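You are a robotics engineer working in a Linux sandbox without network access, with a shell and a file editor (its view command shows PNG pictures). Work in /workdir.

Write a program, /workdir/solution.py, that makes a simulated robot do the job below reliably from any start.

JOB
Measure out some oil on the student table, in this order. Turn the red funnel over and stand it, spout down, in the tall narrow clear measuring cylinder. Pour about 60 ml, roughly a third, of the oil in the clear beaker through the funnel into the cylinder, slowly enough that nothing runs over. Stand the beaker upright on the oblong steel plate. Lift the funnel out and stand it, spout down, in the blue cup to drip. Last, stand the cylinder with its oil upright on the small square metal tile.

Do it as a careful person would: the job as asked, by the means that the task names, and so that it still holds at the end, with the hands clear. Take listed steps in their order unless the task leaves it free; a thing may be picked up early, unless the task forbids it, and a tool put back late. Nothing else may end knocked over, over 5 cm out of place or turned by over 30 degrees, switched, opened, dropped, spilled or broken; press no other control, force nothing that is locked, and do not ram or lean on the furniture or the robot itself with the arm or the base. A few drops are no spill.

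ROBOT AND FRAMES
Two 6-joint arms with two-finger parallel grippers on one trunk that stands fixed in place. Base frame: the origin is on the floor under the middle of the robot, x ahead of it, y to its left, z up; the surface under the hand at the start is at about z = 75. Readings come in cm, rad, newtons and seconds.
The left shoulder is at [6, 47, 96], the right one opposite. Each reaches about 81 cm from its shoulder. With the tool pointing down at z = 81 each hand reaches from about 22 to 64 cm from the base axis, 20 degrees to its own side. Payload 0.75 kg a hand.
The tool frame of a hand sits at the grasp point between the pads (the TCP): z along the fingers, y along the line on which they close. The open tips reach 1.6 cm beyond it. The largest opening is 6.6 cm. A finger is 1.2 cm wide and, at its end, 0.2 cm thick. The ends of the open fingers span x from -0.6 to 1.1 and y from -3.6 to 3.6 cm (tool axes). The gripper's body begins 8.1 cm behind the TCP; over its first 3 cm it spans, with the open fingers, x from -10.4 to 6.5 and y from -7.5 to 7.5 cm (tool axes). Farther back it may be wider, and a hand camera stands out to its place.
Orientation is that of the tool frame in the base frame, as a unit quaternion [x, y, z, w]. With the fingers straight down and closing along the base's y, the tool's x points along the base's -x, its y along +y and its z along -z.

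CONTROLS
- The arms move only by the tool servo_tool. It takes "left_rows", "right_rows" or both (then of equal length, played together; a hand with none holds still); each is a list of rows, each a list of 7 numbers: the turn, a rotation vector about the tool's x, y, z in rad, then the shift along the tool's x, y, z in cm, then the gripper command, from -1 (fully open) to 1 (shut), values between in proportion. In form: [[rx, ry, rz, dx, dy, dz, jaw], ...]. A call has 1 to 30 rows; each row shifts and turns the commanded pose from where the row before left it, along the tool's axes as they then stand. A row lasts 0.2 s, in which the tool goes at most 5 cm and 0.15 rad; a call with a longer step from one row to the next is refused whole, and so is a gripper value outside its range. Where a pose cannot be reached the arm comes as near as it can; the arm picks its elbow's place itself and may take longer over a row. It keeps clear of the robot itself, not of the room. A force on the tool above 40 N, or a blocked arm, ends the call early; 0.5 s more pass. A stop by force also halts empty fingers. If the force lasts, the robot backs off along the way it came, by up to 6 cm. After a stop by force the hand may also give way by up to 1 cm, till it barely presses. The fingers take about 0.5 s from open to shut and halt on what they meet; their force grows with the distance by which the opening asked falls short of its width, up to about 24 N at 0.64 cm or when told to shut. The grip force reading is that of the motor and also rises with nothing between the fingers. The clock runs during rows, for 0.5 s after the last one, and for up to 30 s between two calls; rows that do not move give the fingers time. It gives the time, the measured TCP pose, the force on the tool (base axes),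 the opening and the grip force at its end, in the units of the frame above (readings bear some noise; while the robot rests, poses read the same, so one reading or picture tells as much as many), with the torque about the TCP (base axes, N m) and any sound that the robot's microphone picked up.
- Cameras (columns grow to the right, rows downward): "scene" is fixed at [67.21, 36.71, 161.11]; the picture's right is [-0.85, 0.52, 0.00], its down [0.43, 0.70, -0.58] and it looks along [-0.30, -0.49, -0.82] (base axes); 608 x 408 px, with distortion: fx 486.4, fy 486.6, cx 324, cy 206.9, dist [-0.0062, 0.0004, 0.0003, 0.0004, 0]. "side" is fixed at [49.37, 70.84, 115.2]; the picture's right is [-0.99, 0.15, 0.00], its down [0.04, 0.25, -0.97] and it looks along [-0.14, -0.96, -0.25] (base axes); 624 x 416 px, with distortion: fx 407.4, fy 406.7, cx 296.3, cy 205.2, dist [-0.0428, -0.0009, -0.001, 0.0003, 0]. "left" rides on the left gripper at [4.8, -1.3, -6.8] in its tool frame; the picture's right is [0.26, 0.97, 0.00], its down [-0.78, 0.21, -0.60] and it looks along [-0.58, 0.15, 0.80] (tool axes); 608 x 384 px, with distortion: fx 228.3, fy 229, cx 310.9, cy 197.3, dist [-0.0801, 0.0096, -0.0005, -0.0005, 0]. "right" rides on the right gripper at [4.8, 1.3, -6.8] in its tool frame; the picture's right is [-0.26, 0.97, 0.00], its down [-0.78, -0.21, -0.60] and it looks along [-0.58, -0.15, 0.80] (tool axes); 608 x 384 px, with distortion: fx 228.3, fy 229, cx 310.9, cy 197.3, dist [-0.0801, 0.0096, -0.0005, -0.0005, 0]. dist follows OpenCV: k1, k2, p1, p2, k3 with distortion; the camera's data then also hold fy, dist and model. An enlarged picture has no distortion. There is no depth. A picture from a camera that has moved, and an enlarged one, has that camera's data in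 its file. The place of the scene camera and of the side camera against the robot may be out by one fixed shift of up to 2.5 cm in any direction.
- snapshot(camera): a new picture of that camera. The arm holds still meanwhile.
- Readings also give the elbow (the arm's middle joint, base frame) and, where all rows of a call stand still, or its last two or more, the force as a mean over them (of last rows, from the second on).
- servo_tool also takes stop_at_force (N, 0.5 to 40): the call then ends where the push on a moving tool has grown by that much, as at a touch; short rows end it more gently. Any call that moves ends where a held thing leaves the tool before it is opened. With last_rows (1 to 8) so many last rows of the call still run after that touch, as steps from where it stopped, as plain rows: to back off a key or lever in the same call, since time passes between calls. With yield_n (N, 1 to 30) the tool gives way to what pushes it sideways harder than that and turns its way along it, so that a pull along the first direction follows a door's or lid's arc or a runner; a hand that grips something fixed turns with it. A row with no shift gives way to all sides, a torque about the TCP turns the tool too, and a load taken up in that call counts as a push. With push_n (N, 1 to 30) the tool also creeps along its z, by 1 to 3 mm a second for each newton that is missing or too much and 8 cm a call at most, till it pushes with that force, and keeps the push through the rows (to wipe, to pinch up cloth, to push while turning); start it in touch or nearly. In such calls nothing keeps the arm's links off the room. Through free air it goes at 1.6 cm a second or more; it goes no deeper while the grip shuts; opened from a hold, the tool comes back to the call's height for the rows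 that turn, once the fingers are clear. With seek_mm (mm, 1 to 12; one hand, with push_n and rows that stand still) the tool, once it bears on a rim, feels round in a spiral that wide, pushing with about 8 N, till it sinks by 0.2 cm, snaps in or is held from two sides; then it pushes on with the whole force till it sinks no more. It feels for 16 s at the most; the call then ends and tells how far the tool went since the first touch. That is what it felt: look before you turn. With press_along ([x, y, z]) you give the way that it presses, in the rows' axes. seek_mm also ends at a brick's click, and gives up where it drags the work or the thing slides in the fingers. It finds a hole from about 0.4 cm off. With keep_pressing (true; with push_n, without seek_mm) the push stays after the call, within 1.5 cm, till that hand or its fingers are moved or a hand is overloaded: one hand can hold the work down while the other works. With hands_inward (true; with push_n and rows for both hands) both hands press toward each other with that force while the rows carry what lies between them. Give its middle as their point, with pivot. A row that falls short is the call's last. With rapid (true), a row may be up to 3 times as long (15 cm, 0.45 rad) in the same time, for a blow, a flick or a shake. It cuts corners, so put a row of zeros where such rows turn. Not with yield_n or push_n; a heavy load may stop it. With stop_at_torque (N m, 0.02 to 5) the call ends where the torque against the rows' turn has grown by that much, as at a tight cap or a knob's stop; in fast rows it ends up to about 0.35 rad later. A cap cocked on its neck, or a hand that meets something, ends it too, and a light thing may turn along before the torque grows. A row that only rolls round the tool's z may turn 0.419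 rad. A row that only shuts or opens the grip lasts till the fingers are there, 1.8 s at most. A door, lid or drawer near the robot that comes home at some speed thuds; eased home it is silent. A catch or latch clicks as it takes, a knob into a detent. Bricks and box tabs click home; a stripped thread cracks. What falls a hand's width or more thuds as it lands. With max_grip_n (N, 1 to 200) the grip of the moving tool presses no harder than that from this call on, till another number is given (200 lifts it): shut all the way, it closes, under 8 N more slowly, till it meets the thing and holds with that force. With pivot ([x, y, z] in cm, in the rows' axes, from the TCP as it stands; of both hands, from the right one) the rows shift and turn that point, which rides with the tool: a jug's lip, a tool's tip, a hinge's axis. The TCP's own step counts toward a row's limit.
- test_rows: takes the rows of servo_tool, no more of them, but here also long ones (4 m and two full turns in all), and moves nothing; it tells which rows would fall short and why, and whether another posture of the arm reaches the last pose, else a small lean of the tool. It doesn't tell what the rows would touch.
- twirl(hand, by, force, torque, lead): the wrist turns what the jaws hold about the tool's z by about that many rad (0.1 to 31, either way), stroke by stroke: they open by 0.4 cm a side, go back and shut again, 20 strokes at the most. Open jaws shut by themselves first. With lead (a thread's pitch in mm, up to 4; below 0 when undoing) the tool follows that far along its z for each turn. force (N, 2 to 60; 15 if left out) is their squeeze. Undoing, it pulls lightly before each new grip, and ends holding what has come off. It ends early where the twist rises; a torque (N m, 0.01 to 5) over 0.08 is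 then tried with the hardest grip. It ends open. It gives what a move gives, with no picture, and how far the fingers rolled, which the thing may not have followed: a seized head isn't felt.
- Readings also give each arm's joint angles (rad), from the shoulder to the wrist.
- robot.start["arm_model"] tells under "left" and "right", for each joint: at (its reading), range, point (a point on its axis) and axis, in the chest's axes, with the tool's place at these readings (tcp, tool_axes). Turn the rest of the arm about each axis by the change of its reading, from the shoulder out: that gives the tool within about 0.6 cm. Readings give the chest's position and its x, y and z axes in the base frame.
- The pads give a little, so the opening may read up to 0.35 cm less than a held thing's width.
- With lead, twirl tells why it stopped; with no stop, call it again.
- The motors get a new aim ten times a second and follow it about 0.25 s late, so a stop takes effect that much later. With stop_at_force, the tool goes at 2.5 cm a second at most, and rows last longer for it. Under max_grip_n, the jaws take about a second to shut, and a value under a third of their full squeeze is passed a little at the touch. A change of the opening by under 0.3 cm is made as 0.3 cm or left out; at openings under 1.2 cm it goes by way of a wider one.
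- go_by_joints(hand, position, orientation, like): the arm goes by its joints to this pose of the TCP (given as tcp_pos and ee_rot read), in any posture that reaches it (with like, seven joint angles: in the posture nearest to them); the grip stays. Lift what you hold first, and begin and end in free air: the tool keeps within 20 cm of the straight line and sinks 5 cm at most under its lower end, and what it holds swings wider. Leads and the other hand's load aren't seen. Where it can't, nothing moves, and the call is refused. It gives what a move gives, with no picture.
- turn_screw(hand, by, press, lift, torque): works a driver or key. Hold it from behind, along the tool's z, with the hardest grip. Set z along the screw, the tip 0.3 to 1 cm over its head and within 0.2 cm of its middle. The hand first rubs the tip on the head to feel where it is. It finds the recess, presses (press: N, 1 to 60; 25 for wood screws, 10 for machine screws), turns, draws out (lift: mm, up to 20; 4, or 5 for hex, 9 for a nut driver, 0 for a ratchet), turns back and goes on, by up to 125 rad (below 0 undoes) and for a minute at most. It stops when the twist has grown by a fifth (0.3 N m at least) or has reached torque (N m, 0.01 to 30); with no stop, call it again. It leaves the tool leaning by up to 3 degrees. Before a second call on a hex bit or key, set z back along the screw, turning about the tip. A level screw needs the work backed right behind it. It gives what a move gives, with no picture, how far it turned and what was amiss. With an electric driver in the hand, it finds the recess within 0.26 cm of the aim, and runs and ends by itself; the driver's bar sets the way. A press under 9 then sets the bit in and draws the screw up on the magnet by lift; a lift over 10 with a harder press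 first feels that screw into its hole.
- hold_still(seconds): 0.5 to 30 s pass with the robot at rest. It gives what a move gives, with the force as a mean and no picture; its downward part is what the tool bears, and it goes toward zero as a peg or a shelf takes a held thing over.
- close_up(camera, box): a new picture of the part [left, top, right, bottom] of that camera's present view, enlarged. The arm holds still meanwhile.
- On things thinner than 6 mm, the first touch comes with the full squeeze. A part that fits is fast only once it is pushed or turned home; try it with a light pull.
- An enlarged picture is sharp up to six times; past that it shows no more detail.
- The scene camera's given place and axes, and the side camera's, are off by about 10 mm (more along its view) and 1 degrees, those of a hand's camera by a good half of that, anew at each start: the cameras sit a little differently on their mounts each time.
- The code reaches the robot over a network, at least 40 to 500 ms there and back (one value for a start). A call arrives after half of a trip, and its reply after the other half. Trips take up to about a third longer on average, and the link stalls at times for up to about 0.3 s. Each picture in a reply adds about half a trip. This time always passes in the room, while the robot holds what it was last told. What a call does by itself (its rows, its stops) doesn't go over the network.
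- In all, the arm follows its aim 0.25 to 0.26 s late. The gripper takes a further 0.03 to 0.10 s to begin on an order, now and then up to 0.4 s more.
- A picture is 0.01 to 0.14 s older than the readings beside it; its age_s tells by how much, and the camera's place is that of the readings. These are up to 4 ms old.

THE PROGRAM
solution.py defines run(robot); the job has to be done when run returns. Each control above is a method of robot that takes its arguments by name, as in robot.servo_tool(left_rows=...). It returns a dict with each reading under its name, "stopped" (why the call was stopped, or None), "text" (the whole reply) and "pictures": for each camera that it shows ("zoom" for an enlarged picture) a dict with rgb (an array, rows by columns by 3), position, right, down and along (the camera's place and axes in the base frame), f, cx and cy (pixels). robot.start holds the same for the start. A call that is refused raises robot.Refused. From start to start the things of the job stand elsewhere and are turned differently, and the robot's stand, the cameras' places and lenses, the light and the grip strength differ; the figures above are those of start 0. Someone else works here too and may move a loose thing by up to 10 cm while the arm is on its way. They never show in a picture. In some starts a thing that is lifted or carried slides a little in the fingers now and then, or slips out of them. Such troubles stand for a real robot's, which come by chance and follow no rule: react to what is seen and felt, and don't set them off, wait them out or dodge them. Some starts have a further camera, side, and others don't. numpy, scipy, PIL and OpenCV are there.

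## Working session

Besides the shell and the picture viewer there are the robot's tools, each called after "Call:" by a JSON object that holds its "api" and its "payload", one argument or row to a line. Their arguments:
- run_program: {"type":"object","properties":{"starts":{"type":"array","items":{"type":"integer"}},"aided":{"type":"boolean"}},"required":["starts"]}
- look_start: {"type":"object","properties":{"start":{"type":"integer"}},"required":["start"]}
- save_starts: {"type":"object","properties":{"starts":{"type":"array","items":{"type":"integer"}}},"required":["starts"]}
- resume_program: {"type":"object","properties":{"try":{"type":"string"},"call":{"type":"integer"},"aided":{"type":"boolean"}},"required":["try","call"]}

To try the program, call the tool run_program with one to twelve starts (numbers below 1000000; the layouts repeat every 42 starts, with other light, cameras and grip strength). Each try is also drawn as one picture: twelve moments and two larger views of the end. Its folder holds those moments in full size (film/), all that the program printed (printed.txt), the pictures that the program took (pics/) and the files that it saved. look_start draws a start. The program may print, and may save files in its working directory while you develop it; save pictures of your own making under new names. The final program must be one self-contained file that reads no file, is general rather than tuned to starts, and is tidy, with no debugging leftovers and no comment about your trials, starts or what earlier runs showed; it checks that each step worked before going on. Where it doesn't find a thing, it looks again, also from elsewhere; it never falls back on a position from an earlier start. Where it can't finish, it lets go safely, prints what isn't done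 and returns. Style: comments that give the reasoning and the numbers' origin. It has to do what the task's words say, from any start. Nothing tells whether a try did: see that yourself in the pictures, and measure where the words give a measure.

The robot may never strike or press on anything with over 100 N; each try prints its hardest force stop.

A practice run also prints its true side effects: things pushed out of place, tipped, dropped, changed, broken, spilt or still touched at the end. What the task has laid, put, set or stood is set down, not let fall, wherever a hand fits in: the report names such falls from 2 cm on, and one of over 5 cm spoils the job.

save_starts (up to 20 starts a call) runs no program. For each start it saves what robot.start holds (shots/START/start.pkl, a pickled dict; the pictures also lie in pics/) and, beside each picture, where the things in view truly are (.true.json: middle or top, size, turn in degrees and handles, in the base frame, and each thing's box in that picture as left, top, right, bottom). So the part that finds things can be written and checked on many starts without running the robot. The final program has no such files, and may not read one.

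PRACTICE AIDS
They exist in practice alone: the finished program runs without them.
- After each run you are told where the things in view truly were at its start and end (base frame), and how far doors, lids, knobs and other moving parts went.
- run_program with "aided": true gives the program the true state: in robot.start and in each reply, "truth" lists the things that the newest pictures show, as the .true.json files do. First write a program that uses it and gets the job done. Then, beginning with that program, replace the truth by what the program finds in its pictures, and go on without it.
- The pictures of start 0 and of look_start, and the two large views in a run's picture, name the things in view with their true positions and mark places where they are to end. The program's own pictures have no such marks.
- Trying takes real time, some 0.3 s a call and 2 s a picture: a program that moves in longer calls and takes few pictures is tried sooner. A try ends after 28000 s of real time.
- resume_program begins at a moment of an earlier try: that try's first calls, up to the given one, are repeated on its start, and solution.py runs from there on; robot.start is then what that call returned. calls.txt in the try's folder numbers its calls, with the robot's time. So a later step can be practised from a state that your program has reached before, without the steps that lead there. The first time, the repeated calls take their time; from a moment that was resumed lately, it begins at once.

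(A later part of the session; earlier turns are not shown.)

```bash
sub('src/p5_plan.py','''        self.other_arm[:, :3] += world.foot(other)
''','''        self.other_arm[:, :3] += world.foot(other)
''')
sub('src/p5_plan.py','''            gap = np.min([self.gap(q[good][:, steps], arms=False, **options).min(-1) for steps, options in checks], 0)
''','''            gap = in_parts(lambda runs: self.gap(runs, arms=False, **options).min(-1), q[good])
''')
sub('src/p5_plan.py','''    def rate(self, poses, *checks):
        """Rates short runs of tool poses (..., steps, 4, 4) for both wrist bends.

        Each check is the steps it applies to and arguments for gap.  Gives merits (2, ...), minus
        infinity for what cannot be done, and joint angles (2, ..., steps, 6).
        """''','''    def rate(self, poses, **options):
        """Rates short runs of tool poses (..., steps, 4, 4) for both wrist bends; the options are those of gap.

        Gives merits (2, ...), minus infinity for what cannot be done, and joint angles (2, ..., steps, 6).
        """''')
sub('src/p5_plan.py','''class Planner:''','''def in_parts(function, stack):
    """Applies the function to a long stack a part at a time, to save memory."""
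    return np.concatenate([function(part) for part in np.array_split(stack, 1 + len(stack) // 60)])


class Planner:''')
sub('src/p5_plan.py','''        tools, end_gaps = self.tool(ends), self.gap(ends, load=self.load)
''','''        tools, end_gaps = self.tool(ends), self.gap(ends, load=self.load)
        if lean is not None:
            lean += np.arccos(np.abs((tools @ self.load[1])[:, 2, 2]).min().clip(0, 1))
''')
sub('src/p5_plan.py','With lean, the load\'s axis keeps within that angle of the vertical.','With lean, the load\'s axis leans by that angle at the most beyond what it does at the ends.')
sub('src/p5_plan.py','vias[free(vias)][:160]','vias[in_parts(free, vias)][:160]')
sub('src/p5_plan.py','        rng = np.random.default_rng(0)\n        share','        rng = self.rng\n        share')
sub('src/p5_plan.py','''    def __init__(self, world, hand, openings):
        self.world, self.hand = world, hand
''','''    def __init__(self, world, hand, readings, openings, rng):
        self.world, self.hand, self.rng = world, hand, rng
''')
sub('src/p5_plan.py','self.start = world.q[hand] + world.offsets(hand)','self.start = readings + world.offsets(hand)')
between('src/p5_plan.py','    def lookouts(',None,'''    def lookouts(self, points, busy, dips):
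        """Postures from which this hand's camera sees the points past the other arm, and their merits.

        busy holds spheres for the other arm's coming postures; dips bounds how steeply to look down.
        """
        mount = self.world.mounts[self.hand]
        # The part of the picture that the fingers leave free lies 12 to 24 degrees off the tool's axis.
        heading, dip, distance, off = np.array(list(itertools.product(
            np.radians(np.arange(0, 360, 15)), np.linspace(*dips, 3), (26, 34, 44, 56), (0.21, 0.42)))).T
        eyes = points.mean(0) - distance[:, None] * aim(heading, dip)[:, :3, 2]
        poses = at(eyes) @ aim(heading, dip + off) @ at(-mount[:3, 3])
        q = np.vstack([self.joints(poses, 1), self.joints(poses, -1)])
        q = q[(joint_room(q) > 0) & (np.abs(q[:, 4]) > 0.15) & (np.abs(q[:, 3]) < 2.0)]
        solids = [name for name in PROFILE if name in self.things
                  and distance_to(name, apply(invert(self.things[name]), points)).min() > 0.1]

        def merits(q):
            tools, spheres = self.tool(q), self.spheres(q, FULL_OPENING)
            eyes, local = (tools @ mount)[:, :3, 3], apply(invert(tools), points)
            image = apply(invert(mount), local)
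            # The picture spans slopes of about 1.3 to each side and 0.85 up and down.
            seen = np.all(np.abs(image[..., :2]) < [1.1, 0.72] * image[..., 2:], -1)
            seen &= ~behind_fingers(mount[:3, 3], local, FULL_OPENING - 0.6) & ~behind_spheres(points, eyes, busy)
            sight = points[:, None] + unit(eyes[:, None] - points)[:, :, None] * np.arange(2.0, 26.0, 1.5)[:, None]
            for name in solids:
                seen &= distance_to(name, apply(invert(self.things[name]), sight)).min(2) > 0.3
            apart, lowest = gap_between(spheres, busy), (spheres[..., 2] - spheres[..., 3])[:, :-4].min(1)
            merit = (14 * seen.mean(1) - 0.06 * length(eyes - points.mean(0)) - 0.5 * travel(q, self.start)
                     + 0.3 * np.minimum(apart, 14) + 0.3 * np.minimum(lowest, 96))  # over even the tallest thing
            # The hand also keeps away from the trunk.
            return np.where((apart > 5) & (self.gap(q, FULL_OPENING) > 4) & (tools[:, 0, 3] > PLATFORM[0]), merit, -np.inf)
        return q, in_parts(merits, q)
''')
E
cat > src/p6_job.py <<'E'


# ---------------------------------------------------------------------------
# Moving and looking with both arms
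# ---------------------------------------------------------------------------

# Hand poses high over the table (x, y toward the hand's side, z, heading, dip) that together show all of it.
OVERLOOKS = [(27, 12, 112, -0.1, 1.25), (48, 27, 110, -1.25, 1.1), (33, 28, 111, -0.7, 0.95)]
# The plainest things are fitted first: they fix the camera's pose for the faint ones.
PLAINEST_FIRST = ("cup", "funnel", "plate", "tile", "cylinder", "beaker")
# Doubts about a thing's pose that are tried in turn: as it was, nudged, and slid far in the fingers.
LOOSE = np.array([1.0, 1.0, 1.0, 0.16, 0.16, 0.0])
HELD_DOUBTS = (0.12 * LOOSE, 0.5 * LOOSE, 1.5 * LOOSE)
STANDING_DOUBTS = (0.06 * World.STANDING, 0.6 * World.STANDING)


def raised(T, height):
    return shift(z=height) @ T


def overlook(hand, x, y, z, heading, dip):
    return inverse(hand, shift(x, SIDE[hand] * y, z) @ aim(SIDE[hand] * heading, dip), 1)


class Workplace:
    """The two arms, and what their cameras have shown of the table."""

    def __init__(self, robot):
        self.robot = robot
        self.arms = {hand: Arm(robot, hand) for hand in HANDS}
        self.world = World({hand: invert(forward(hand, arm.q)) @ camera_pose(robot.start["pictures"][hand])
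                            for hand, arm in self.arms.items()})
        self.lost = set(THINGS)   # things that have to be looked for
        self.rechecked = set()    # things that were missed in passing, and then found where they had been
        self.rng = np.random.default_rng(0)
        self.whim = 0.0           # chance added to merits, so that a second try differs from the first
        self.sync()

    # -- moving --

    def sync(self):
        for hand, arm in self.arms.items():
            self.world.arm_at(hand, arm.q)

    def openings(self):
        return {hand: arm.opening for hand, arm in self.arms.items()}

    def free_hands(self):
        return [hand for hand in HANDS if hand not in self.world.holder.values()]

    def planner(self, hand):
        self.sync()
        return Planner(self.world, hand, self.arms[hand].goal, self.openings(), self.rng)

    def ranked(self, merits):
        """The indices of the choices that can be done at all, best first."""
        merits = merits + self.whim * self.rng.standard_normal(merits.shape)
        order = np.argsort(-merits, axis=None)[:np.isfinite(merits).sum()][:300]
        return list(zip(*np.unravel_index(order, merits.shape)))

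    def follow(self, hand, path, pace, settle=None):
        self.arms[hand].follow(path - self.world.offsets(hand), pace)
        if settle:
            self.arms[hand].settle(settle)
        self.sync()

    def go(self, hand, q, pace=1.0, lean=None):
        self.follow(hand, self.planner(hand).way(q, lean), pace)

    def go_near(self, hand, q, name, pace=1.0, lean=None):
        """Goes to a posture near a thing; the other hand sees that it is still there before the last 15 cm."""
        planner = self.planner(hand)
        path = planner.way(q, lean)
        places = planner.tool(path)[:, :3, 3]
        far = np.flatnonzero(length(places - places[-1]) > 15)
        if len(far) and far[-1] > 5:
            self.follow(hand, path[:far[-1]], pace)
            path = path[far[-1]:]
        self.confirm([OTHER[hand]], name)
        self.follow(hand, path, pace)

    def glide(self, hand, T, pace=0.3, settle=None):
        self.follow(hand, self.planner(hand).line(T), pace, settle)

    def grip(self, hand, opening, rows=3):
        self.arms[hand].grip(opening, rows)
        self.sync()

    def tool(self, hand):
        """The true pose that the tool is being held at."""
        planner = self.planner(hand)
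        return planner.tool(planner.start)

    def in_hand(self, name):
        return invert(self.world.tool(self.world.holder[name])) @ self.world.pose(name)

    def marks(self, name, T=None):
        """A few points on a thing that a watching hand should see."""
        T = self.world.pose(name) if T is None else T
        if name in SLAB:
            return apply(T, np.array(list(itertools.product((-1, 1), (-1, 1), (1,)))) * SLAB[name])
        return apply(T, np.vstack([ring(r, z, np.arange(4) * np.pi / 2)[0] for z, r in PROFILE[name][[0, -1]]]))

    def watch(self, hand, points, postures=(), dips=(0.5, 0.9), unlike=()):
        """Brings this hand to where it sees the points while the other goes through these postures.

        unlike holds places that it has looked from already.
        """
        worker, planner = self.planner(OTHER[hand]), self.planner(hand)
        busy = worker.spheres(np.array([worker.start, *postures]), worker.opening).reshape(-1, 4)
        q, merits = planner.lookouts(points, busy, dips)
        for place in unlike:
            merits -= np.maximum(25 - length(planner.tool(q)[:, :3, 3] - place), 0) / 3
        for posture in [q[index] for index in self.ranked(merits)[:3]] + [overlook(hand, *OVERLOOKS[-1])]:
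            try:
                path = planner.way(posture)
            except Trouble:
                continue
            return self.follow(hand, path, 1.0)
        raise Trouble(f"the {hand} hand finds no place to watch from")

    # -- looking --

    def view(self, hand, picture=None):
        if picture is None:
            picture = self.robot.snapshot(camera=hand)["pictures"][hand]
        return View(hand, picture, dict(self.world.q), self.openings(), self.world.mounts[hand])

    def sight(self, view, name):
        """Fits a thing in a view with the least doubt that explains the picture, and learns from it if it is good."""
        world, best = self.world, None
        doubts = HELD_DOUBTS if name in world.holder else STANDING_DOUBTS
        if name == "funnel" and name not in world.holder and world.pose(name)[2, 2] < 0.9:
            doubts = HELD_DOUBTS[:2]  # anywhere but on its mouth it may rock
        for doubt in doubts:
            fit = world.fit(view, name, doubt)
            if best is None or fit.matched > best.matched + 4 and fit.quality > best.quality + 0.08:
                best = fit
            if best.share < 0.25 or best.quality > 0.8:
                break
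        if best.good:
            world.accept(best)
            if name == "funnel":
                world.vote_on_tab(view)
        return best

    def look(self, *hands):
        """Takes a picture with each hand and updates what it shows; gives the things found and those clearly missing."""
        found, missing = set(), set()
        for hand in hands:
            view = self.view(hand)
            for name in sorted(PLAINEST_FIRST, key=self.world.holder.__contains__):
                if name not in self.lost:
                    fit = self.sight(view, name)
                    if fit.good:
                        found.add(name)
                    elif fit.share > 0.6 and fit.quality < 0.35:
                        missing.add(name)
        return found, missing - found

    def confirm(self, hands, *names):
        """Looks with these hands, and ends the present plan unless the named things are seen and no other is gone."""
        places = {name: self.world.place(name) for name in names}
        found, missing = self.look(*hands)
        if set(names) - found and len(hands) == 1:
            found |= self.look(OTHER[hands[0]])[0]
        gone = (set(names) - found | missing - found - self.rechecked) - set(self.world.holder)
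        self.lost |= gone
        if gone:
            raise Trouble(f"the {' and the '.join(sorted(gone))} is not seen in its place")
        for name in set(names) - set(self.world.holder):
            if length(self.world.place(name) - places[name]) > 2:
                raise Trouble(f"the {name} has been moved")

    def track(self, views, names, least=0.55):
        """Fits these things in pictures taken before, where they are clearly seen."""
        for view in views:
            for hand in HANDS:
                self.world.arm_at(hand, view.q[hand])
            for name in names:
                fit = self.world.fit(view, name)
                if fit.good and fit.quality > least:
                    self.world.accept(fit)
                    if name == "funnel":
                        self.world.vote_on_tab(view)
            view.cache.clear()
        self.sync()

    def seat(self, support):
        """The pose of a thing that stands on the middle of a slab, or of the funnel in a vessel."""
        T = at(self.world.place(support))
        return raised(T, SLAB[support][2]) if support in SLAB else raised(T, FUNNEL_REST[support]) @ turn(Y, np.pi)

    def locate(self, views, name):
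        """Looks for a thing all over the table in these pictures."""
        world = self.world
        last = world.pose(name) if name in world.anchor else None
        world.anchor.pop(name, None)
        known = [] if last is None else [last]
        if name == "funnel":
            known += [self.seat(vessel) for vessel in FUNNEL_REST if vessel in world.anchor]
        options = [(world.support(views, name, T[None], 1.0, 1.0)[0], T) for T in known] + world.candidates(views, name)
        if name == "funnel":
            options += world.candidates(views, name, fallen=True)

        def start_at(T):
            world.put(name, T, 0.5 * (LOOSE + 0.01 if name == "funnel" else World.STANDING))

        def merit(option):
            start_at(option[1])
            fits = [fit for fit in (world.fit(view, name) for view in views) if fit.share > 0.3]
            return option[0] + sum(fit.matched for fit in fits) / (sum(fit.seen for fit in fits) + 30)
        merits = [merit(option) if option[0] > 0.1 else 0.0 for option in options]
        # Support and matched share add up to over 1 on the thing itself, and stay under 0.8 on anything else.
        if max(merits) < 0.85:
            world.anchor.pop(name, None)
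            if last is not None:
                start_at(last)
            return
        start_at(options[np.argmax(merits)][1])
        if name == "funnel":
            world.tab_votes[:] = 0
        if name == "beaker" and last is None:
            world.gauge_beaker(views)
        self.track(views, [name])
        self.lost.discard(name)
        if last is not None and length(world.place(name) - last[:3, 3]) < 1.5:
            self.rechecked.add(name)

    def survey(self):
        """Finds the six things and the arms' errors from pictures taken high over the table."""
        world = self.world
        views = [self.view(hand, self.robot.start["pictures"][hand]) for hand in HANDS]
        for hand, arm in self.arms.items():
            for number, pose in enumerate(OVERLOOKS):
                if number == 0:
                    arm.jump(overlook(hand, *pose))
                else:
                    arm.follow(overlook(hand, *pose)[None])
                self.sync()
                views.append(self.view(hand))
        self.track(views[:2], ["fingers"])
        # The funnel and the cup are plain to see in single pictures, and then tie the pictures together.
        for name in ("funnel", "cup"):
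            found = [world.candidates([view], name)[0] for view in views]
            places = np.array([T[:3, 3] for _, T in found])
            agreeing = (length(places[:, None] - places) < 8) * np.array([max(support, 0.01) for support, _ in found]) ** 3
            weights = agreeing[agreeing.sum(1).argmax()]
            world.put(name, at(weights @ places / weights.sum()), World.STANDING * [4, 4, 1, 1, 1, 0.01])
        self.track(views + views, ["funnel", "cup"], 0.7)
        for name in PLAINEST_FIRST:
            if name in world.anchor and world.support(views, name, world.pose(name)[None], 1.0, 1.0)[0] > 0.4:
                self.lost.discard(name)
            else:
                self.locate(views, name)

    def look_around(self):
        """Looks for the lost things from several new places, around where they last were."""
        world, views = self.world, []
        centres = [world.place(name) * [1, 1, 0] if name in world.anchor else [48, 4, 0] for name in self.lost]
        points = np.vstack([ring(10.0, TABLE + 4, np.arange(6) * np.pi / 3)[0] + centre for centre in centres])
        for hand in self.free_hands():
            places = []
            for _ in range(4 // len(self.free_hands())):
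                self.watch(hand, points, dips=(0.65, 1.0), unlike=places)
                places.append(self.tool(hand)[:3, 3])
                views.append(self.view(hand))
        self.track(views, [name for name in PLAINEST_FIRST if name not in self.lost and name not in world.holder])
        for name in ("cup", "plate", "tile", "cylinder", "funnel", "beaker"):
            if name in self.lost:
                self.locate(views, name)
        if self.lost:
            raise Trouble(f"the {' and the '.join(sorted(self.lost))} cannot be found")
E
cat > src/p7_job.py <<'E'


# ---------------------------------------------------------------------------
# The job
# ---------------------------------------------------------------------------

HOVER = 7.0  # how far back from a grip the hand stops to look
# How far a thing is raised to come free: the funnel's spout reaches 8.6 cm down into the cup.
LIFT = {"funnel": 10.0, "beaker": 4.5, "cylinder": 4.5}
WANTED = 60.0  # ml
POUR_TILTS = np.radians([0, 16, 32, 46, 58, 70])


class Job(Workplace):
    def __init__(self, robot):
        super().__init__(robot)
        self.grips = dict.fromkeys(HANDS, BY_WAIST)  # the kind of grip that each hand last went for
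        self.oil = None     # ml in the beaker before pouring
        self.poured = 0.0
        self.pouring_over = False

    # -- rating picks and places, by (wrist bend, grip, heading) --

    def rate_picks(self, planner, name, grips):
        T = planner.things[name] @ HEADINGS @ grips.poses[:, None]
        merit, q = planner.rate(np.stack([grips.backed(T, HOVER), grips.backed(T, 3.0), T, raised(T, LIFT[name] / 2),
                                          raised(T, LIFT[name])], -3), opening=grips.opening, target=name)
        if grips is BY_RIM:
            merit[..., self.near_tab(bearing(HEADINGS[:, :3, 0]))] = -np.inf
        return merit - grips.penalties[:, None] - 0.2 * np.nan_to_num(travel(q[..., 0, :], planner.start)), q

    def near_tab(self, angles):
        return np.abs(wrap(angles[:, None] - self.world.tab_places())).min(1) < 0.6

    def rate_places(self, hand, name, grips, goal, poses=None):
        """Rates setting a thing down at goal and drawing back; poses stand in for the grips' own."""
        planner = self.planner(hand)
        planner.things[name] = goal
        T = goal @ HEADINGS @ (grips.poses if poses is None else poses)[:, None]
        return planner.rate(np.stack([raised(T, LIFT[name]), raised(T, LIFT[name] / 2), T, grips.backed(T, 3.0),
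                                      grips.backed(T, HOVER)], -3), opening=grips.opening, target=name)

    def rate_held_place(self, name, goal):
        hand = self.world.holder[name]
        merit, q = self.rate_places(hand, name, self.grips[hand], goal, invert(self.in_hand(name))[None])
        return merit - 0.7 * np.nan_to_num(travel(q[..., 0, :], self.planner(hand).start)), q

    # -- picking and placing --

    def pick(self, name, grips, outlook):
        """Lifts a thing.  outlook(hand) gives, for each grip, the merit of what is to follow with it."""
        hands = self.free_hands()
        rated = [self.rate_picks(self.planner(hand), name, grips) for hand in hands]
        merits = np.array([merit + np.reshape(outlook(hand), (-1, 1)) for hand, (merit, _) in zip(hands, rated)])
        choices = self.ranked(merits)
        if not choices:
            raise Trouble(f"no hand can get at the {name}")
        which, bend, grip, heading = choices[0]
        hand, q = hands[which], rated[which][1][bend, grip, heading]
        self.watch(OTHER[hand], self.marks(name), q[:3])
        self.grip(hand, grips.opening)
        self.go_near(hand, q[0], name)
        self.close_in(hand, name, grips, HEADINGS[heading] @ grips.poses[grip])
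        self.glide(hand, raised(self.tool(hand), LIFT[name]), 0.2)
        self.check_hold(name)

    def close_in(self, hand, name, grips, grip):
        """Brings the fingers onto a thing in three steps, aiming anew from a picture before each, and shuts them."""
        world = self.world
        self.grips[hand] = grips
        for back, within in ((4.7, 0.3), (2.4, 0.15)):
            self.confirm([hand], name)
            self.glide(hand, grips.backed(world.pose(name) @ grip, back), settle=within)
        self.look(hand)
        self.glide(hand, world.pose(name) @ grip, 0.12)
        self.grip(hand, 0.0, 5)
        if not self.holds(hand):
            if name not in world.holder:
                self.lost.add(name)
            raise Trouble(f"the {name} is not between the fingers")
        world.hand_over(name, hand)
        world.loosen(name, 0.3 * LOOSE)  # the pads draw it into line

    def holds(self, hand):
        least, most = self.grips[hand].widths
        return least < self.arms[hand].opening < most

    def check_hold(self, name, *others):
        """Sees where a thing now sits in the fingers, since it may have slid or dropped, and that others are in place."""
        hand = self.world.holder[name]
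        if not self.holds(hand):
            raise Trouble(f"the {name} has slipped out")
        self.confirm([hand, OTHER[hand]], *others)

    def set_down(self, name, support=None, spot=None):
        """Carries a held thing over its support, or a spot on the table, and sets it down there."""
        world = self.world
        hand = world.holder[name]
        grips, supports = self.grips[hand], [support] if support else []

        def goal():
            return self.seat(support) if support else spot
        merits, q = self.rate_held_place(name, goal())
        choices = self.ranked(merits)
        if not choices:
            raise Trouble(f"the {name} cannot be brought to the {support or 'table'}")
        heading, q = HEADINGS[choices[0][2]], q[choices[0]]

        def tool_at(height):
            return raised(goal() @ heading @ invert(self.in_hand(name)), height)
        self.watch(OTHER[hand], np.vstack([self.marks(name, goal()), *map(self.marks, supports)]), q[:3], (0.4, 0.75))
        # A lean of 0.15 rad leaves the oil 2 cm under the beaker's rim.
        self.go_near(hand, q[0], support or name, 0.7, 0.15 if name in GLASSES else None)
        self.check_hold(name, *supports)
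        self.glide(hand, tool_at(LIFT[name]), settle=0.3)
        self.glide(hand, tool_at(1.5), settle=0.15)
        self.check_hold(name)
        # Heights are known to about 2 mm: a glass is pressed that far home, the funnel settles by itself.
        self.glide(hand, tool_at(0.2 if name == "funnel" else -0.2), 0.08)
        self.let_go(name, goal() @ heading)

    def let_go(self, name, T):
        """Opens on a thing that stands at T, and sees it stay there as the fingers draw back."""
        world = self.world
        hand = world.holder[name]
        grips, pose = self.grips[hand], self.tool(hand)
        self.grip(hand, grips.opening, 5)
        world.put(name, T, 0.2 * LOOSE if name == "funnel" else 0.3 * World.STANDING)
        if grips is BY_FOOT:
            # The open fingers barely clear the beaker.  If it comes along, it is slid back, and they go lower.
            for sink in (0.3, 0.7, 1.1):
                self.glide(hand, raised(pose, -sink), 0.1)
                self.glide(hand, raised(grips.backed(pose, 2.4), -sink), 0.1)
                if name in self.look(OTHER[hand], hand)[0] and length(world.place(name) - T[:3, 3]) < 1.3:
                    break
                world.put(name, T, 0.3 * World.STANDING)
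            else:
                self.glide(hand, grips.backed(pose, 3.0), 0.1)
        self.glide(hand, grips.backed(pose, HOVER), 0.2)
        self.confirm([OTHER[hand]], name)
        self.grip(hand, FULL_OPENING)

    def move(self, name, grips, support=None, spot=None):
        """Stands a glass on a slab or at a spot."""
        if name not in self.world.holder:
            goal = self.seat(support) if support else spot
            self.pick(name, grips, lambda hand: self.rate_places(hand, name, grips, goal)[0].max((0, 2)))
        self.set_down(name, support, spot)

    def free_spots(self, name):
        """Places on the bare table among the things of the job, where nothing else lies, nearest first."""
        world = self.world
        spots = np.array([[x, y, TABLE] for x in range(28, 60, 2) for y in range(-14, 30, 2)], float)
        things = [other for other in world.anchor if other not in world.holder]
        hull = cv2.convexHull(np.float32([world.place(other)[:2] for other in things]))
        room = np.min([distance_to(other, apply(invert(world.pose(other)), spots)) - (2 if other in SLAB else 6)
                       for other in things if other != name], 0)
        inside = np.array([cv2.pointPolygonTest(hull, tuple(spot[:2]), True) for spot in spots])
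        spots = spots[(room > PROFILE[name][0, 1]) & (inside > -3)]
        return at(spots[np.argsort(length(spots - world.place(name)))])

    # -- the funnel --

    def funnel_into(self, vessel):
        world = self.world

        def seats(hand):
            # A hand that cannot reach the vessel can still pass the funnel on, at a cost.
            return np.maximum(self.rate_places(hand, "funnel", BY_RIM, self.seat(vessel))[0].max((0, 2)), -20)
        if "funnel" not in world.holder:
            if world.pose("funnel")[2, 2] > 0.8:
                # On its mouth it offers only the spout, but fingers on the spout cannot enter the
                # vessel, so the other hand will take it over by the rim.
                self.pick("funnel", BY_SPOUT, lambda hand: seats(OTHER[hand]).max())
            else:
                self.pick("funnel", BY_RIM, seats)
        for _ in range(2):
            giver = world.holder["funnel"]
            if self.grips[giver] is BY_SPOUT or not self.ranked(self.rate_held_place("funnel", self.seat(vessel))[0]):
                self.pass_funnel(giver, seats(OTHER[giver]))
        self.set_down("funnel", vessel)

    def pass_funnel(self, giver, outlook):
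        """The other hand takes the funnel over by its rim, in the air; outlook holds a merit for each grip."""
        world, taker, rng, count = self.world, OTHER[giver], self.rng, 5000
        give, take, grips = self.planner(giver), self.planner(taker), self.grips[giver]
        take.things.pop("funnel")
        # The funnel is shown mouth up, leaning toward the taker, in the space between the two arms.
        places = rng.uniform([27, -8, 108], [45, 12, 122], (count, 3)) * [1, SIDE[taker], 1]
        toward = bearing(SHOULDER[taker] - places) + rng.uniform(-0.8, 0.8, count)
        lean, spin = rng.uniform(0, 0.9 if grips is BY_SPOUT else 0.3, count), rng.uniform(-np.pi, np.pi, count)
        shown = at(places) @ turn(Z, toward) @ turn(Y, lean) @ turn(X, np.pi) @ turn(Z, spin)
        held = shown @ invert(self.in_hand("funnel"))
        merit_a, qa = give.rate(np.stack([held, grips.backed(held, HOVER)], 1), opening=grips.opening)
        around, which = rng.uniform(-0.9, 0.9, count), rng.integers(len(BY_RIM.poses), size=count)
        pinch = turn(Z, around - spin) @ BY_RIM.poses[which]
        merit_b, qb = take.rate(np.stack([BY_RIM.backed(shown @ pinch, HOVER), shown @ pinch], 1), opening=BY_RIM.opening)
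        merit_a -= 0.4 * np.nan_to_num(travel(qa[..., 0, :], give.start))
        merit_b -= 0.4 * np.nan_to_num(travel(qb[..., 0, :], take.start))
        qa, qb = qa[merit_a.argmax(0), np.arange(count)], qb[merit_b.argmax(0), np.arange(count)]
        merits = merit_a.max(0) + merit_b.max(0) + (outlook - BY_RIM.penalties)[which]
        merits -= 3 * np.abs(np.sin(lean) * np.sin(around))  # its weight should not twist the pinch
        merits[self.near_tab(around - spin)] = -np.inf
        for best, in self.ranked(merits):
            if gap_between(give.spheres(qa[best, 0], grips.opening), take.spheres(qb[best, 1], BY_RIM.opening)) > 3:
                break
        else:
            raise Trouble("no way to hand the funnel over")
        self.watch(taker, apply(shown[best], surface_spheres("funnel")[::5, :3]), [qa[best, 0]], (0.0, 0.6))
        self.go(giver, qa[best, 0])
        self.check_hold("funnel")
        self.grip(taker, BY_RIM.opening)
        slid = at(world.place("funnel") - shown[best, :3, 3]) @ shown[best] @ invert(world.pose("funnel"))
        if length(world.place("funnel") - places[best]) > 3 or length(to_six(slid)[3:]) > 0.25:
            raise Trouble("the funnel has slid in the fingers")
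        self.go(taker, qb[best, 0])
        self.close_in(taker, "funnel", BY_RIM, pinch[best])
        self.draw_back(giver)
        self.check_hold("funnel")

    def draw_back(self, hand):
        """Opens a hand and takes it back along the way it came."""
        grips = self.grips[hand]
        self.grip(hand, grips.opening)
        self.glide(hand, grips.backed(self.tool(hand), HOVER))
        self.grip(hand, FULL_OPENING)

    # -- pouring --

    @staticmethod
    def pour_poses(mouth, heading, tilts):
        """Beaker poses that pour along heading (a turn about z) into the funnel whose mouth is at that place."""
        # Slow oil runs back 2 to 3 cm along the glass, so the lip is held only 1 cm short of the
        # axis; and as low as lets the wall, with a finger under it, pass over the rim.
        height = np.minimum(9 * np.cos(tilts), 4.8 / np.tan(np.maximum(tilts, 0.01))) + 2.4
        return at(mouth) @ heading @ shift(-1.0, 0, height) @ turn(Y, tilts) @ shift(-radius("beaker", 9.0), 0, -9.0)

    def rate_pours(self, hand, poses, cylinder):
        """Merits (bend, grip, twist, heading), postures and twists of pouring into a cylinder with that pose."""
        planner = self.planner(hand)
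        funnel = raised(cylinder, FUNNEL_REST["cylinder"]) @ turn(Y, np.pi)
        if not self.rests("funnel", "cylinder"):
            planner.things.update(cylinder=cylinder, funnel=funnel)
        planner.things.pop("beaker", None)
        angles = np.radians([-120, -90, -60, -30, 30, 60, 90, 120])
        beaker, twists = self.pour_poses(funnel[:3, 3], HEADINGS[:, None], POUR_TILTS), turn(Z, angles)
        merit, q = planner.rate(beaker @ (twists @ poses[:, None])[:, :, None, None], opening=6.3)
        merit[..., planner.gap_to_things(moved_spheres(beaker, surface_spheres("beaker")), ["funnel"]).min(1) < 0.8] = -np.inf
        # Poured by rolling the hand, the oil's weight cannot swing the beaker about the pads.
        return merit - 1.5 * np.abs(np.cos(angles))[:, None], q, twists

    def bring_cylinder_near(self):
        """Stands the cylinder nearer if the hand that serves the beaker and the plate cannot pour into it."""
        world = self.world
        hand = min(HANDS, key=lambda h: max(length(world.place(name) - SHOULDER[h]) for name in ("beaker", "plate")))

        def merit(T):
            return self.rate_pours(hand, BY_FOOT.poses[::2], T)[0].max()
        if "cylinder" not in world.holder and merit(at(world.place("cylinder"))) > -7:
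            return
        # Pouring is easy up to 64 cm from the shoulder.
        spots = [T for T in self.free_spots("cylinder") if length((T[:3, 3] - SHOULDER[hand])[:2]) < 64][:24:2]
        if not spots:
            raise Trouble("no room to stand the cylinder within reach")
        self.move("cylinder", BY_WAIST, spot=max(spots, key=lambda T: merit(T) - 0.1 * length(T[:3, 3] - world.place("cylinder"))))

    def pour(self):
        world = self.world
        cylinder = at(world.place("cylinder"))
        if "beaker" not in world.holder:
            self.pick("beaker", BY_FOOT, lambda hand: self.rate_pours(hand, BY_FOOT.poses, cylinder)[0].max((0, 2, 3))
                      + self.rate_places(hand, "beaker", BY_FOOT, self.seat("plate"))[0].max((0, 2)))
        hand = world.holder["beaker"]
        grip = invert(self.in_hand("beaker"))
        facing = turn(Z, -bearing(grip[:3, 2]))
        merits, q, twists = self.rate_pours(hand, (facing @ grip)[None], cylinder)
        choices = self.ranked(merits - 0.5 * np.nan_to_num(travel(q[..., 0, :], self.planner(hand).start)))
        if not choices:
            raise Trouble("the beaker cannot be tipped over the funnel")
        spin, heading, q = twists[choices[0][2]] @ facing, HEADINGS[choices[0][3]], q[choices[0]]
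        foot = self.marks("cylinder")[:4]
        gauge = np.vstack([foot, foot + 7 * UP])
        # What matters most to see is the oil's level, so its marks count twice.
        self.watch(OTHER[hand], np.vstack([gauge, gauge, self.marks("funnel")[:4], self.marks(
            "beaker", self.pour_poses(world.place("funnel"), heading, 0.0))[::2]]), q, (0.25, 0.55))
        self.go_near(hand, q[0], "funnel", 0.6, 0.15)
        self.check_hold("beaker", "funnel", "cylinder")
        self.dose(hand, heading, spin)

    def dose(self, hand, heading, spin):
        """Tips the beaker step by step, while the other hand reads the oil's level in enlarged pictures."""
        world, other, tilt = self.world, OTHER[hand], 0.0

        def tool_at(tilts):
            return self.pour_poses(world.place("funnel"), heading, tilts) @ spin @ invert(self.in_hand("beaker"))

        def tip(goal, pace):
            nonlocal tilt
            path = self.planner(hand).along(tool_at(np.linspace(tilt, goal, 2 + int(abs(goal - tilt) / 0.02))[1:]))
            tilt = goal
            self.follow(hand, path, pace)
        view, foot = self.view(other), self.marks("cylinder")[:4]
        corners = view.project(apply(invert(world.camera(view)), np.vstack([foot - UP, foot + 11 * UP])))
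        box = np.append(np.maximum(corners.min(0) - 8, 0), np.minimum(corners.max(0) + 8, view.rgb.shape[1::-1]))

        def zoom():
            return self.view(other, self.robot.close_up(camera=other, box=box.astype(int).tolist())["pictures"]["zoom"])
        self.glide(hand, tool_at(0.0), settle=0.3)
        tip(0.4, 0.3)  # even a beaker 0.85 full holds its oil up to here
        before, known = zoom(), max(world.fill["cylinder"], FLOOR)
        self.sight(before, "cylinder")
        seen_from = invert(world.camera(before)) @ world.pose("cylinder")
        if self.oil is None:
            self.oil = np.interp(world.fill["beaker"], LEVELS, volumes("beaker"))

        def measure():
            world.fill["cylinder"] = oil_level(before, zoom(), seen_from, known)
            self.poured = np.interp(world.fill["cylinder"] - MENISCUS, LEVELS, volumes("cylinder"))
        try:
            tilts = np.linspace(1.4, 0.1, 131)
            # The beaker's own level, good to 20 ml, ends the pour should the cylinder's fail to show.
            while self.poured < WANTED - 3 and beaker_holds(tilt) > max(self.oil - WANTED - 30, 25):
                # No step can overshoot: it frees 30 ml at the most, and less than is still missing.
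                step = min(30.0, 0.9 * (WANTED - self.poured))
                tip(np.interp(beaker_holds(tilt) - step, beaker_holds(tilts), tilts), 0.1)
                for _ in range(5):
                    last = self.poured
                    self.robot.hold_still(seconds=4.0)
                    measure()
                    if self.poured < last + 3 or self.poured > WANTED - 3:
                        break
        finally:
            if self.holds(hand):
                world.fill["beaker"] = min(world.fill["beaker"], np.interp(beaker_holds(tilt), volumes("beaker"), LEVELS))
                self.glide(hand, tool_at(max(tilt - 0.2, 0.0)), 0.3)
                tilt = max(tilt - 0.2, 0.0)
                tip(0.0, 0.3)
        self.robot.hold_still(seconds=4.0)  # the funnel drains
        measure()
        self.pouring_over = True

    # -- the whole --

    def rests(self, name, support):
        """Whether the thing was last seen standing on the slab or in the vessel."""
        world = self.world
        if {name, support} & (self.lost | set(world.holder)):
            return False
        T, seat = world.pose(name), self.seat(support)
        return length(T[:3, 3] - seat[:3, 3]) < (1.4 if support in SLAB else 2.5) and T[2, 2] * seat[2, 2] > 0.9

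    def set_up(self):
        if "funnel" not in self.world.holder:
            self.bring_cylinder_near()
        self.funnel_into("cylinder")

    def steps_left(self):
        """What is still to do, in its order, as words and the method that does it."""
        steps = [
            (self.pouring_over or self.rests("funnel", "cylinder"), "stand the funnel in the cylinder", self.set_up),
            (self.pouring_over, "pour the oil", self.pour),
            (self.rests("beaker", "plate"), "stand the beaker on the plate", lambda: self.move("beaker", BY_FOOT, "plate")),
            (self.rests("funnel", "cup"), "stand the funnel in the cup", lambda: self.funnel_into("cup")),
            (self.rests("cylinder", "tile"), "stand the cylinder on the tile", lambda: self.move("cylinder", BY_WAIST, "tile"))]
        return [step[1:] for step in steps if not step[0]]

    def recover(self):
        """After a trouble: notes what has dropped, draws empty hands back and finds what is lost."""
        world = self.world
        self.sync()
        for name, hand in list(world.holder.items()):
            if not self.holds(hand):
                world.hand_over(name, None)
                self.lost.add(name)
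        for hand in self.free_hands():
            planner = self.planner(hand)
            if planner.gap(planner.start) < 1.5:
                self.draw_back(hand)
            self.grip(hand, FULL_OPENING)
        if self.lost:
            self.look_around()
        for name in world.holder:
            self.check_hold(name)

    def stand_clear(self):
        """Takes the empty hands up and away, and looks the table over from there."""
        for hand in self.free_hands():
            self.go(hand, overlook(hand, *OVERLOOKS[-1]))
        self.confirm(HANDS)

    def put_away(self):
        """Lets go of whatever is held, where it can stand."""
        for name, hand in list(self.world.holder.items()):
            places = [dict(spot=spot) for spot in self.free_spots(name)[:40:8]]
            if name == "funnel":
                places = places if self.grips[hand] is BY_SPOUT else [dict(support=vessel) for vessel in FUNNEL_REST]
            for place in places:
                if name not in self.world.holder or self.attempt(lambda: self.set_down(name, **place)):
                    break

    def attempt(self, action):
        """Tells whether the action went through."""
        try:
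            action()
            return True
        except (Trouble, self.robot.Refused) as trouble:
            print(f"Trouble: {trouble}")
            return False

    def run(self):
        troubles, calm = 0, self.attempt(self.survey) and not self.lost
        for _ in range(40):
            steps = self.steps_left()
            calm = self.attempt(self.recover if not calm else steps[0][1] if steps else self.stand_clear) \
                and (calm or True)
            if calm and not steps and not self.steps_left():
                break
E
```

```text
(no output)
```

```bash
cd /workdir; ls; wc -l src/*; cat dev/build.sh; ls dev runs
```

```text
dev
pics
runs
shots
solution.py
src
src_015
start0
  131 src/p1_geometry.py
  114 src/p2_arm.py
  197 src/p3_shapes.py
  432 src/p4_vision.py
  260 src/p5_plan.py
  273 src/p6_job.py
  417 src/p7_job.py
 1824 total
cd /workdir/src; cat p[0-9]*.py > /workdir/dev/lib.py; cd /workdir/dev; cat lib.py "$@" > /workdir/solution.py
dev:
build.sh
cases.pkl
common.py
crop.py
dbg.py
e1.py
e2.py
e2h.py
e3.py
fing0.py
fing1.py
fr.py
g1.py
g2.py
g3.py
g4.py
h_006_start1.png
h_006_start19.png
h_006_start4.png
herr.pkl
herr.py
herr2.py
kin.py
l1.py
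lg.sh
lib.py
mot0.py
o1.txt
o2.txt
pourtest.py
prof.pkl
rep.py
s1.png
s2.png
sh.py
shape.py
sheet.png
sheet.py
show.py
survey0.py
t1.py
t2.py
t3.py
t4.py
tab.py
tab.txt
tab2.py
vis0.py

runs:
004_start0
005_start0
006_start1
006_start19
006_start4
007_start19
008_start19
009_start19
010_start19
011_start16
011_start21
011_start23
012_start16
012_start21
012_start23
013_start100
013_start101
013_start102
013_start103
013_start104
013_start105
013_start106
013_start107
013_start108
013_start109
013_start110
013_start111
014_start19
015_start200
015_start201
015_start202
015_start203
015_start204
015_start205
015_start206
015_start207
015_start208
015_start209
015_start211
015_start212
```

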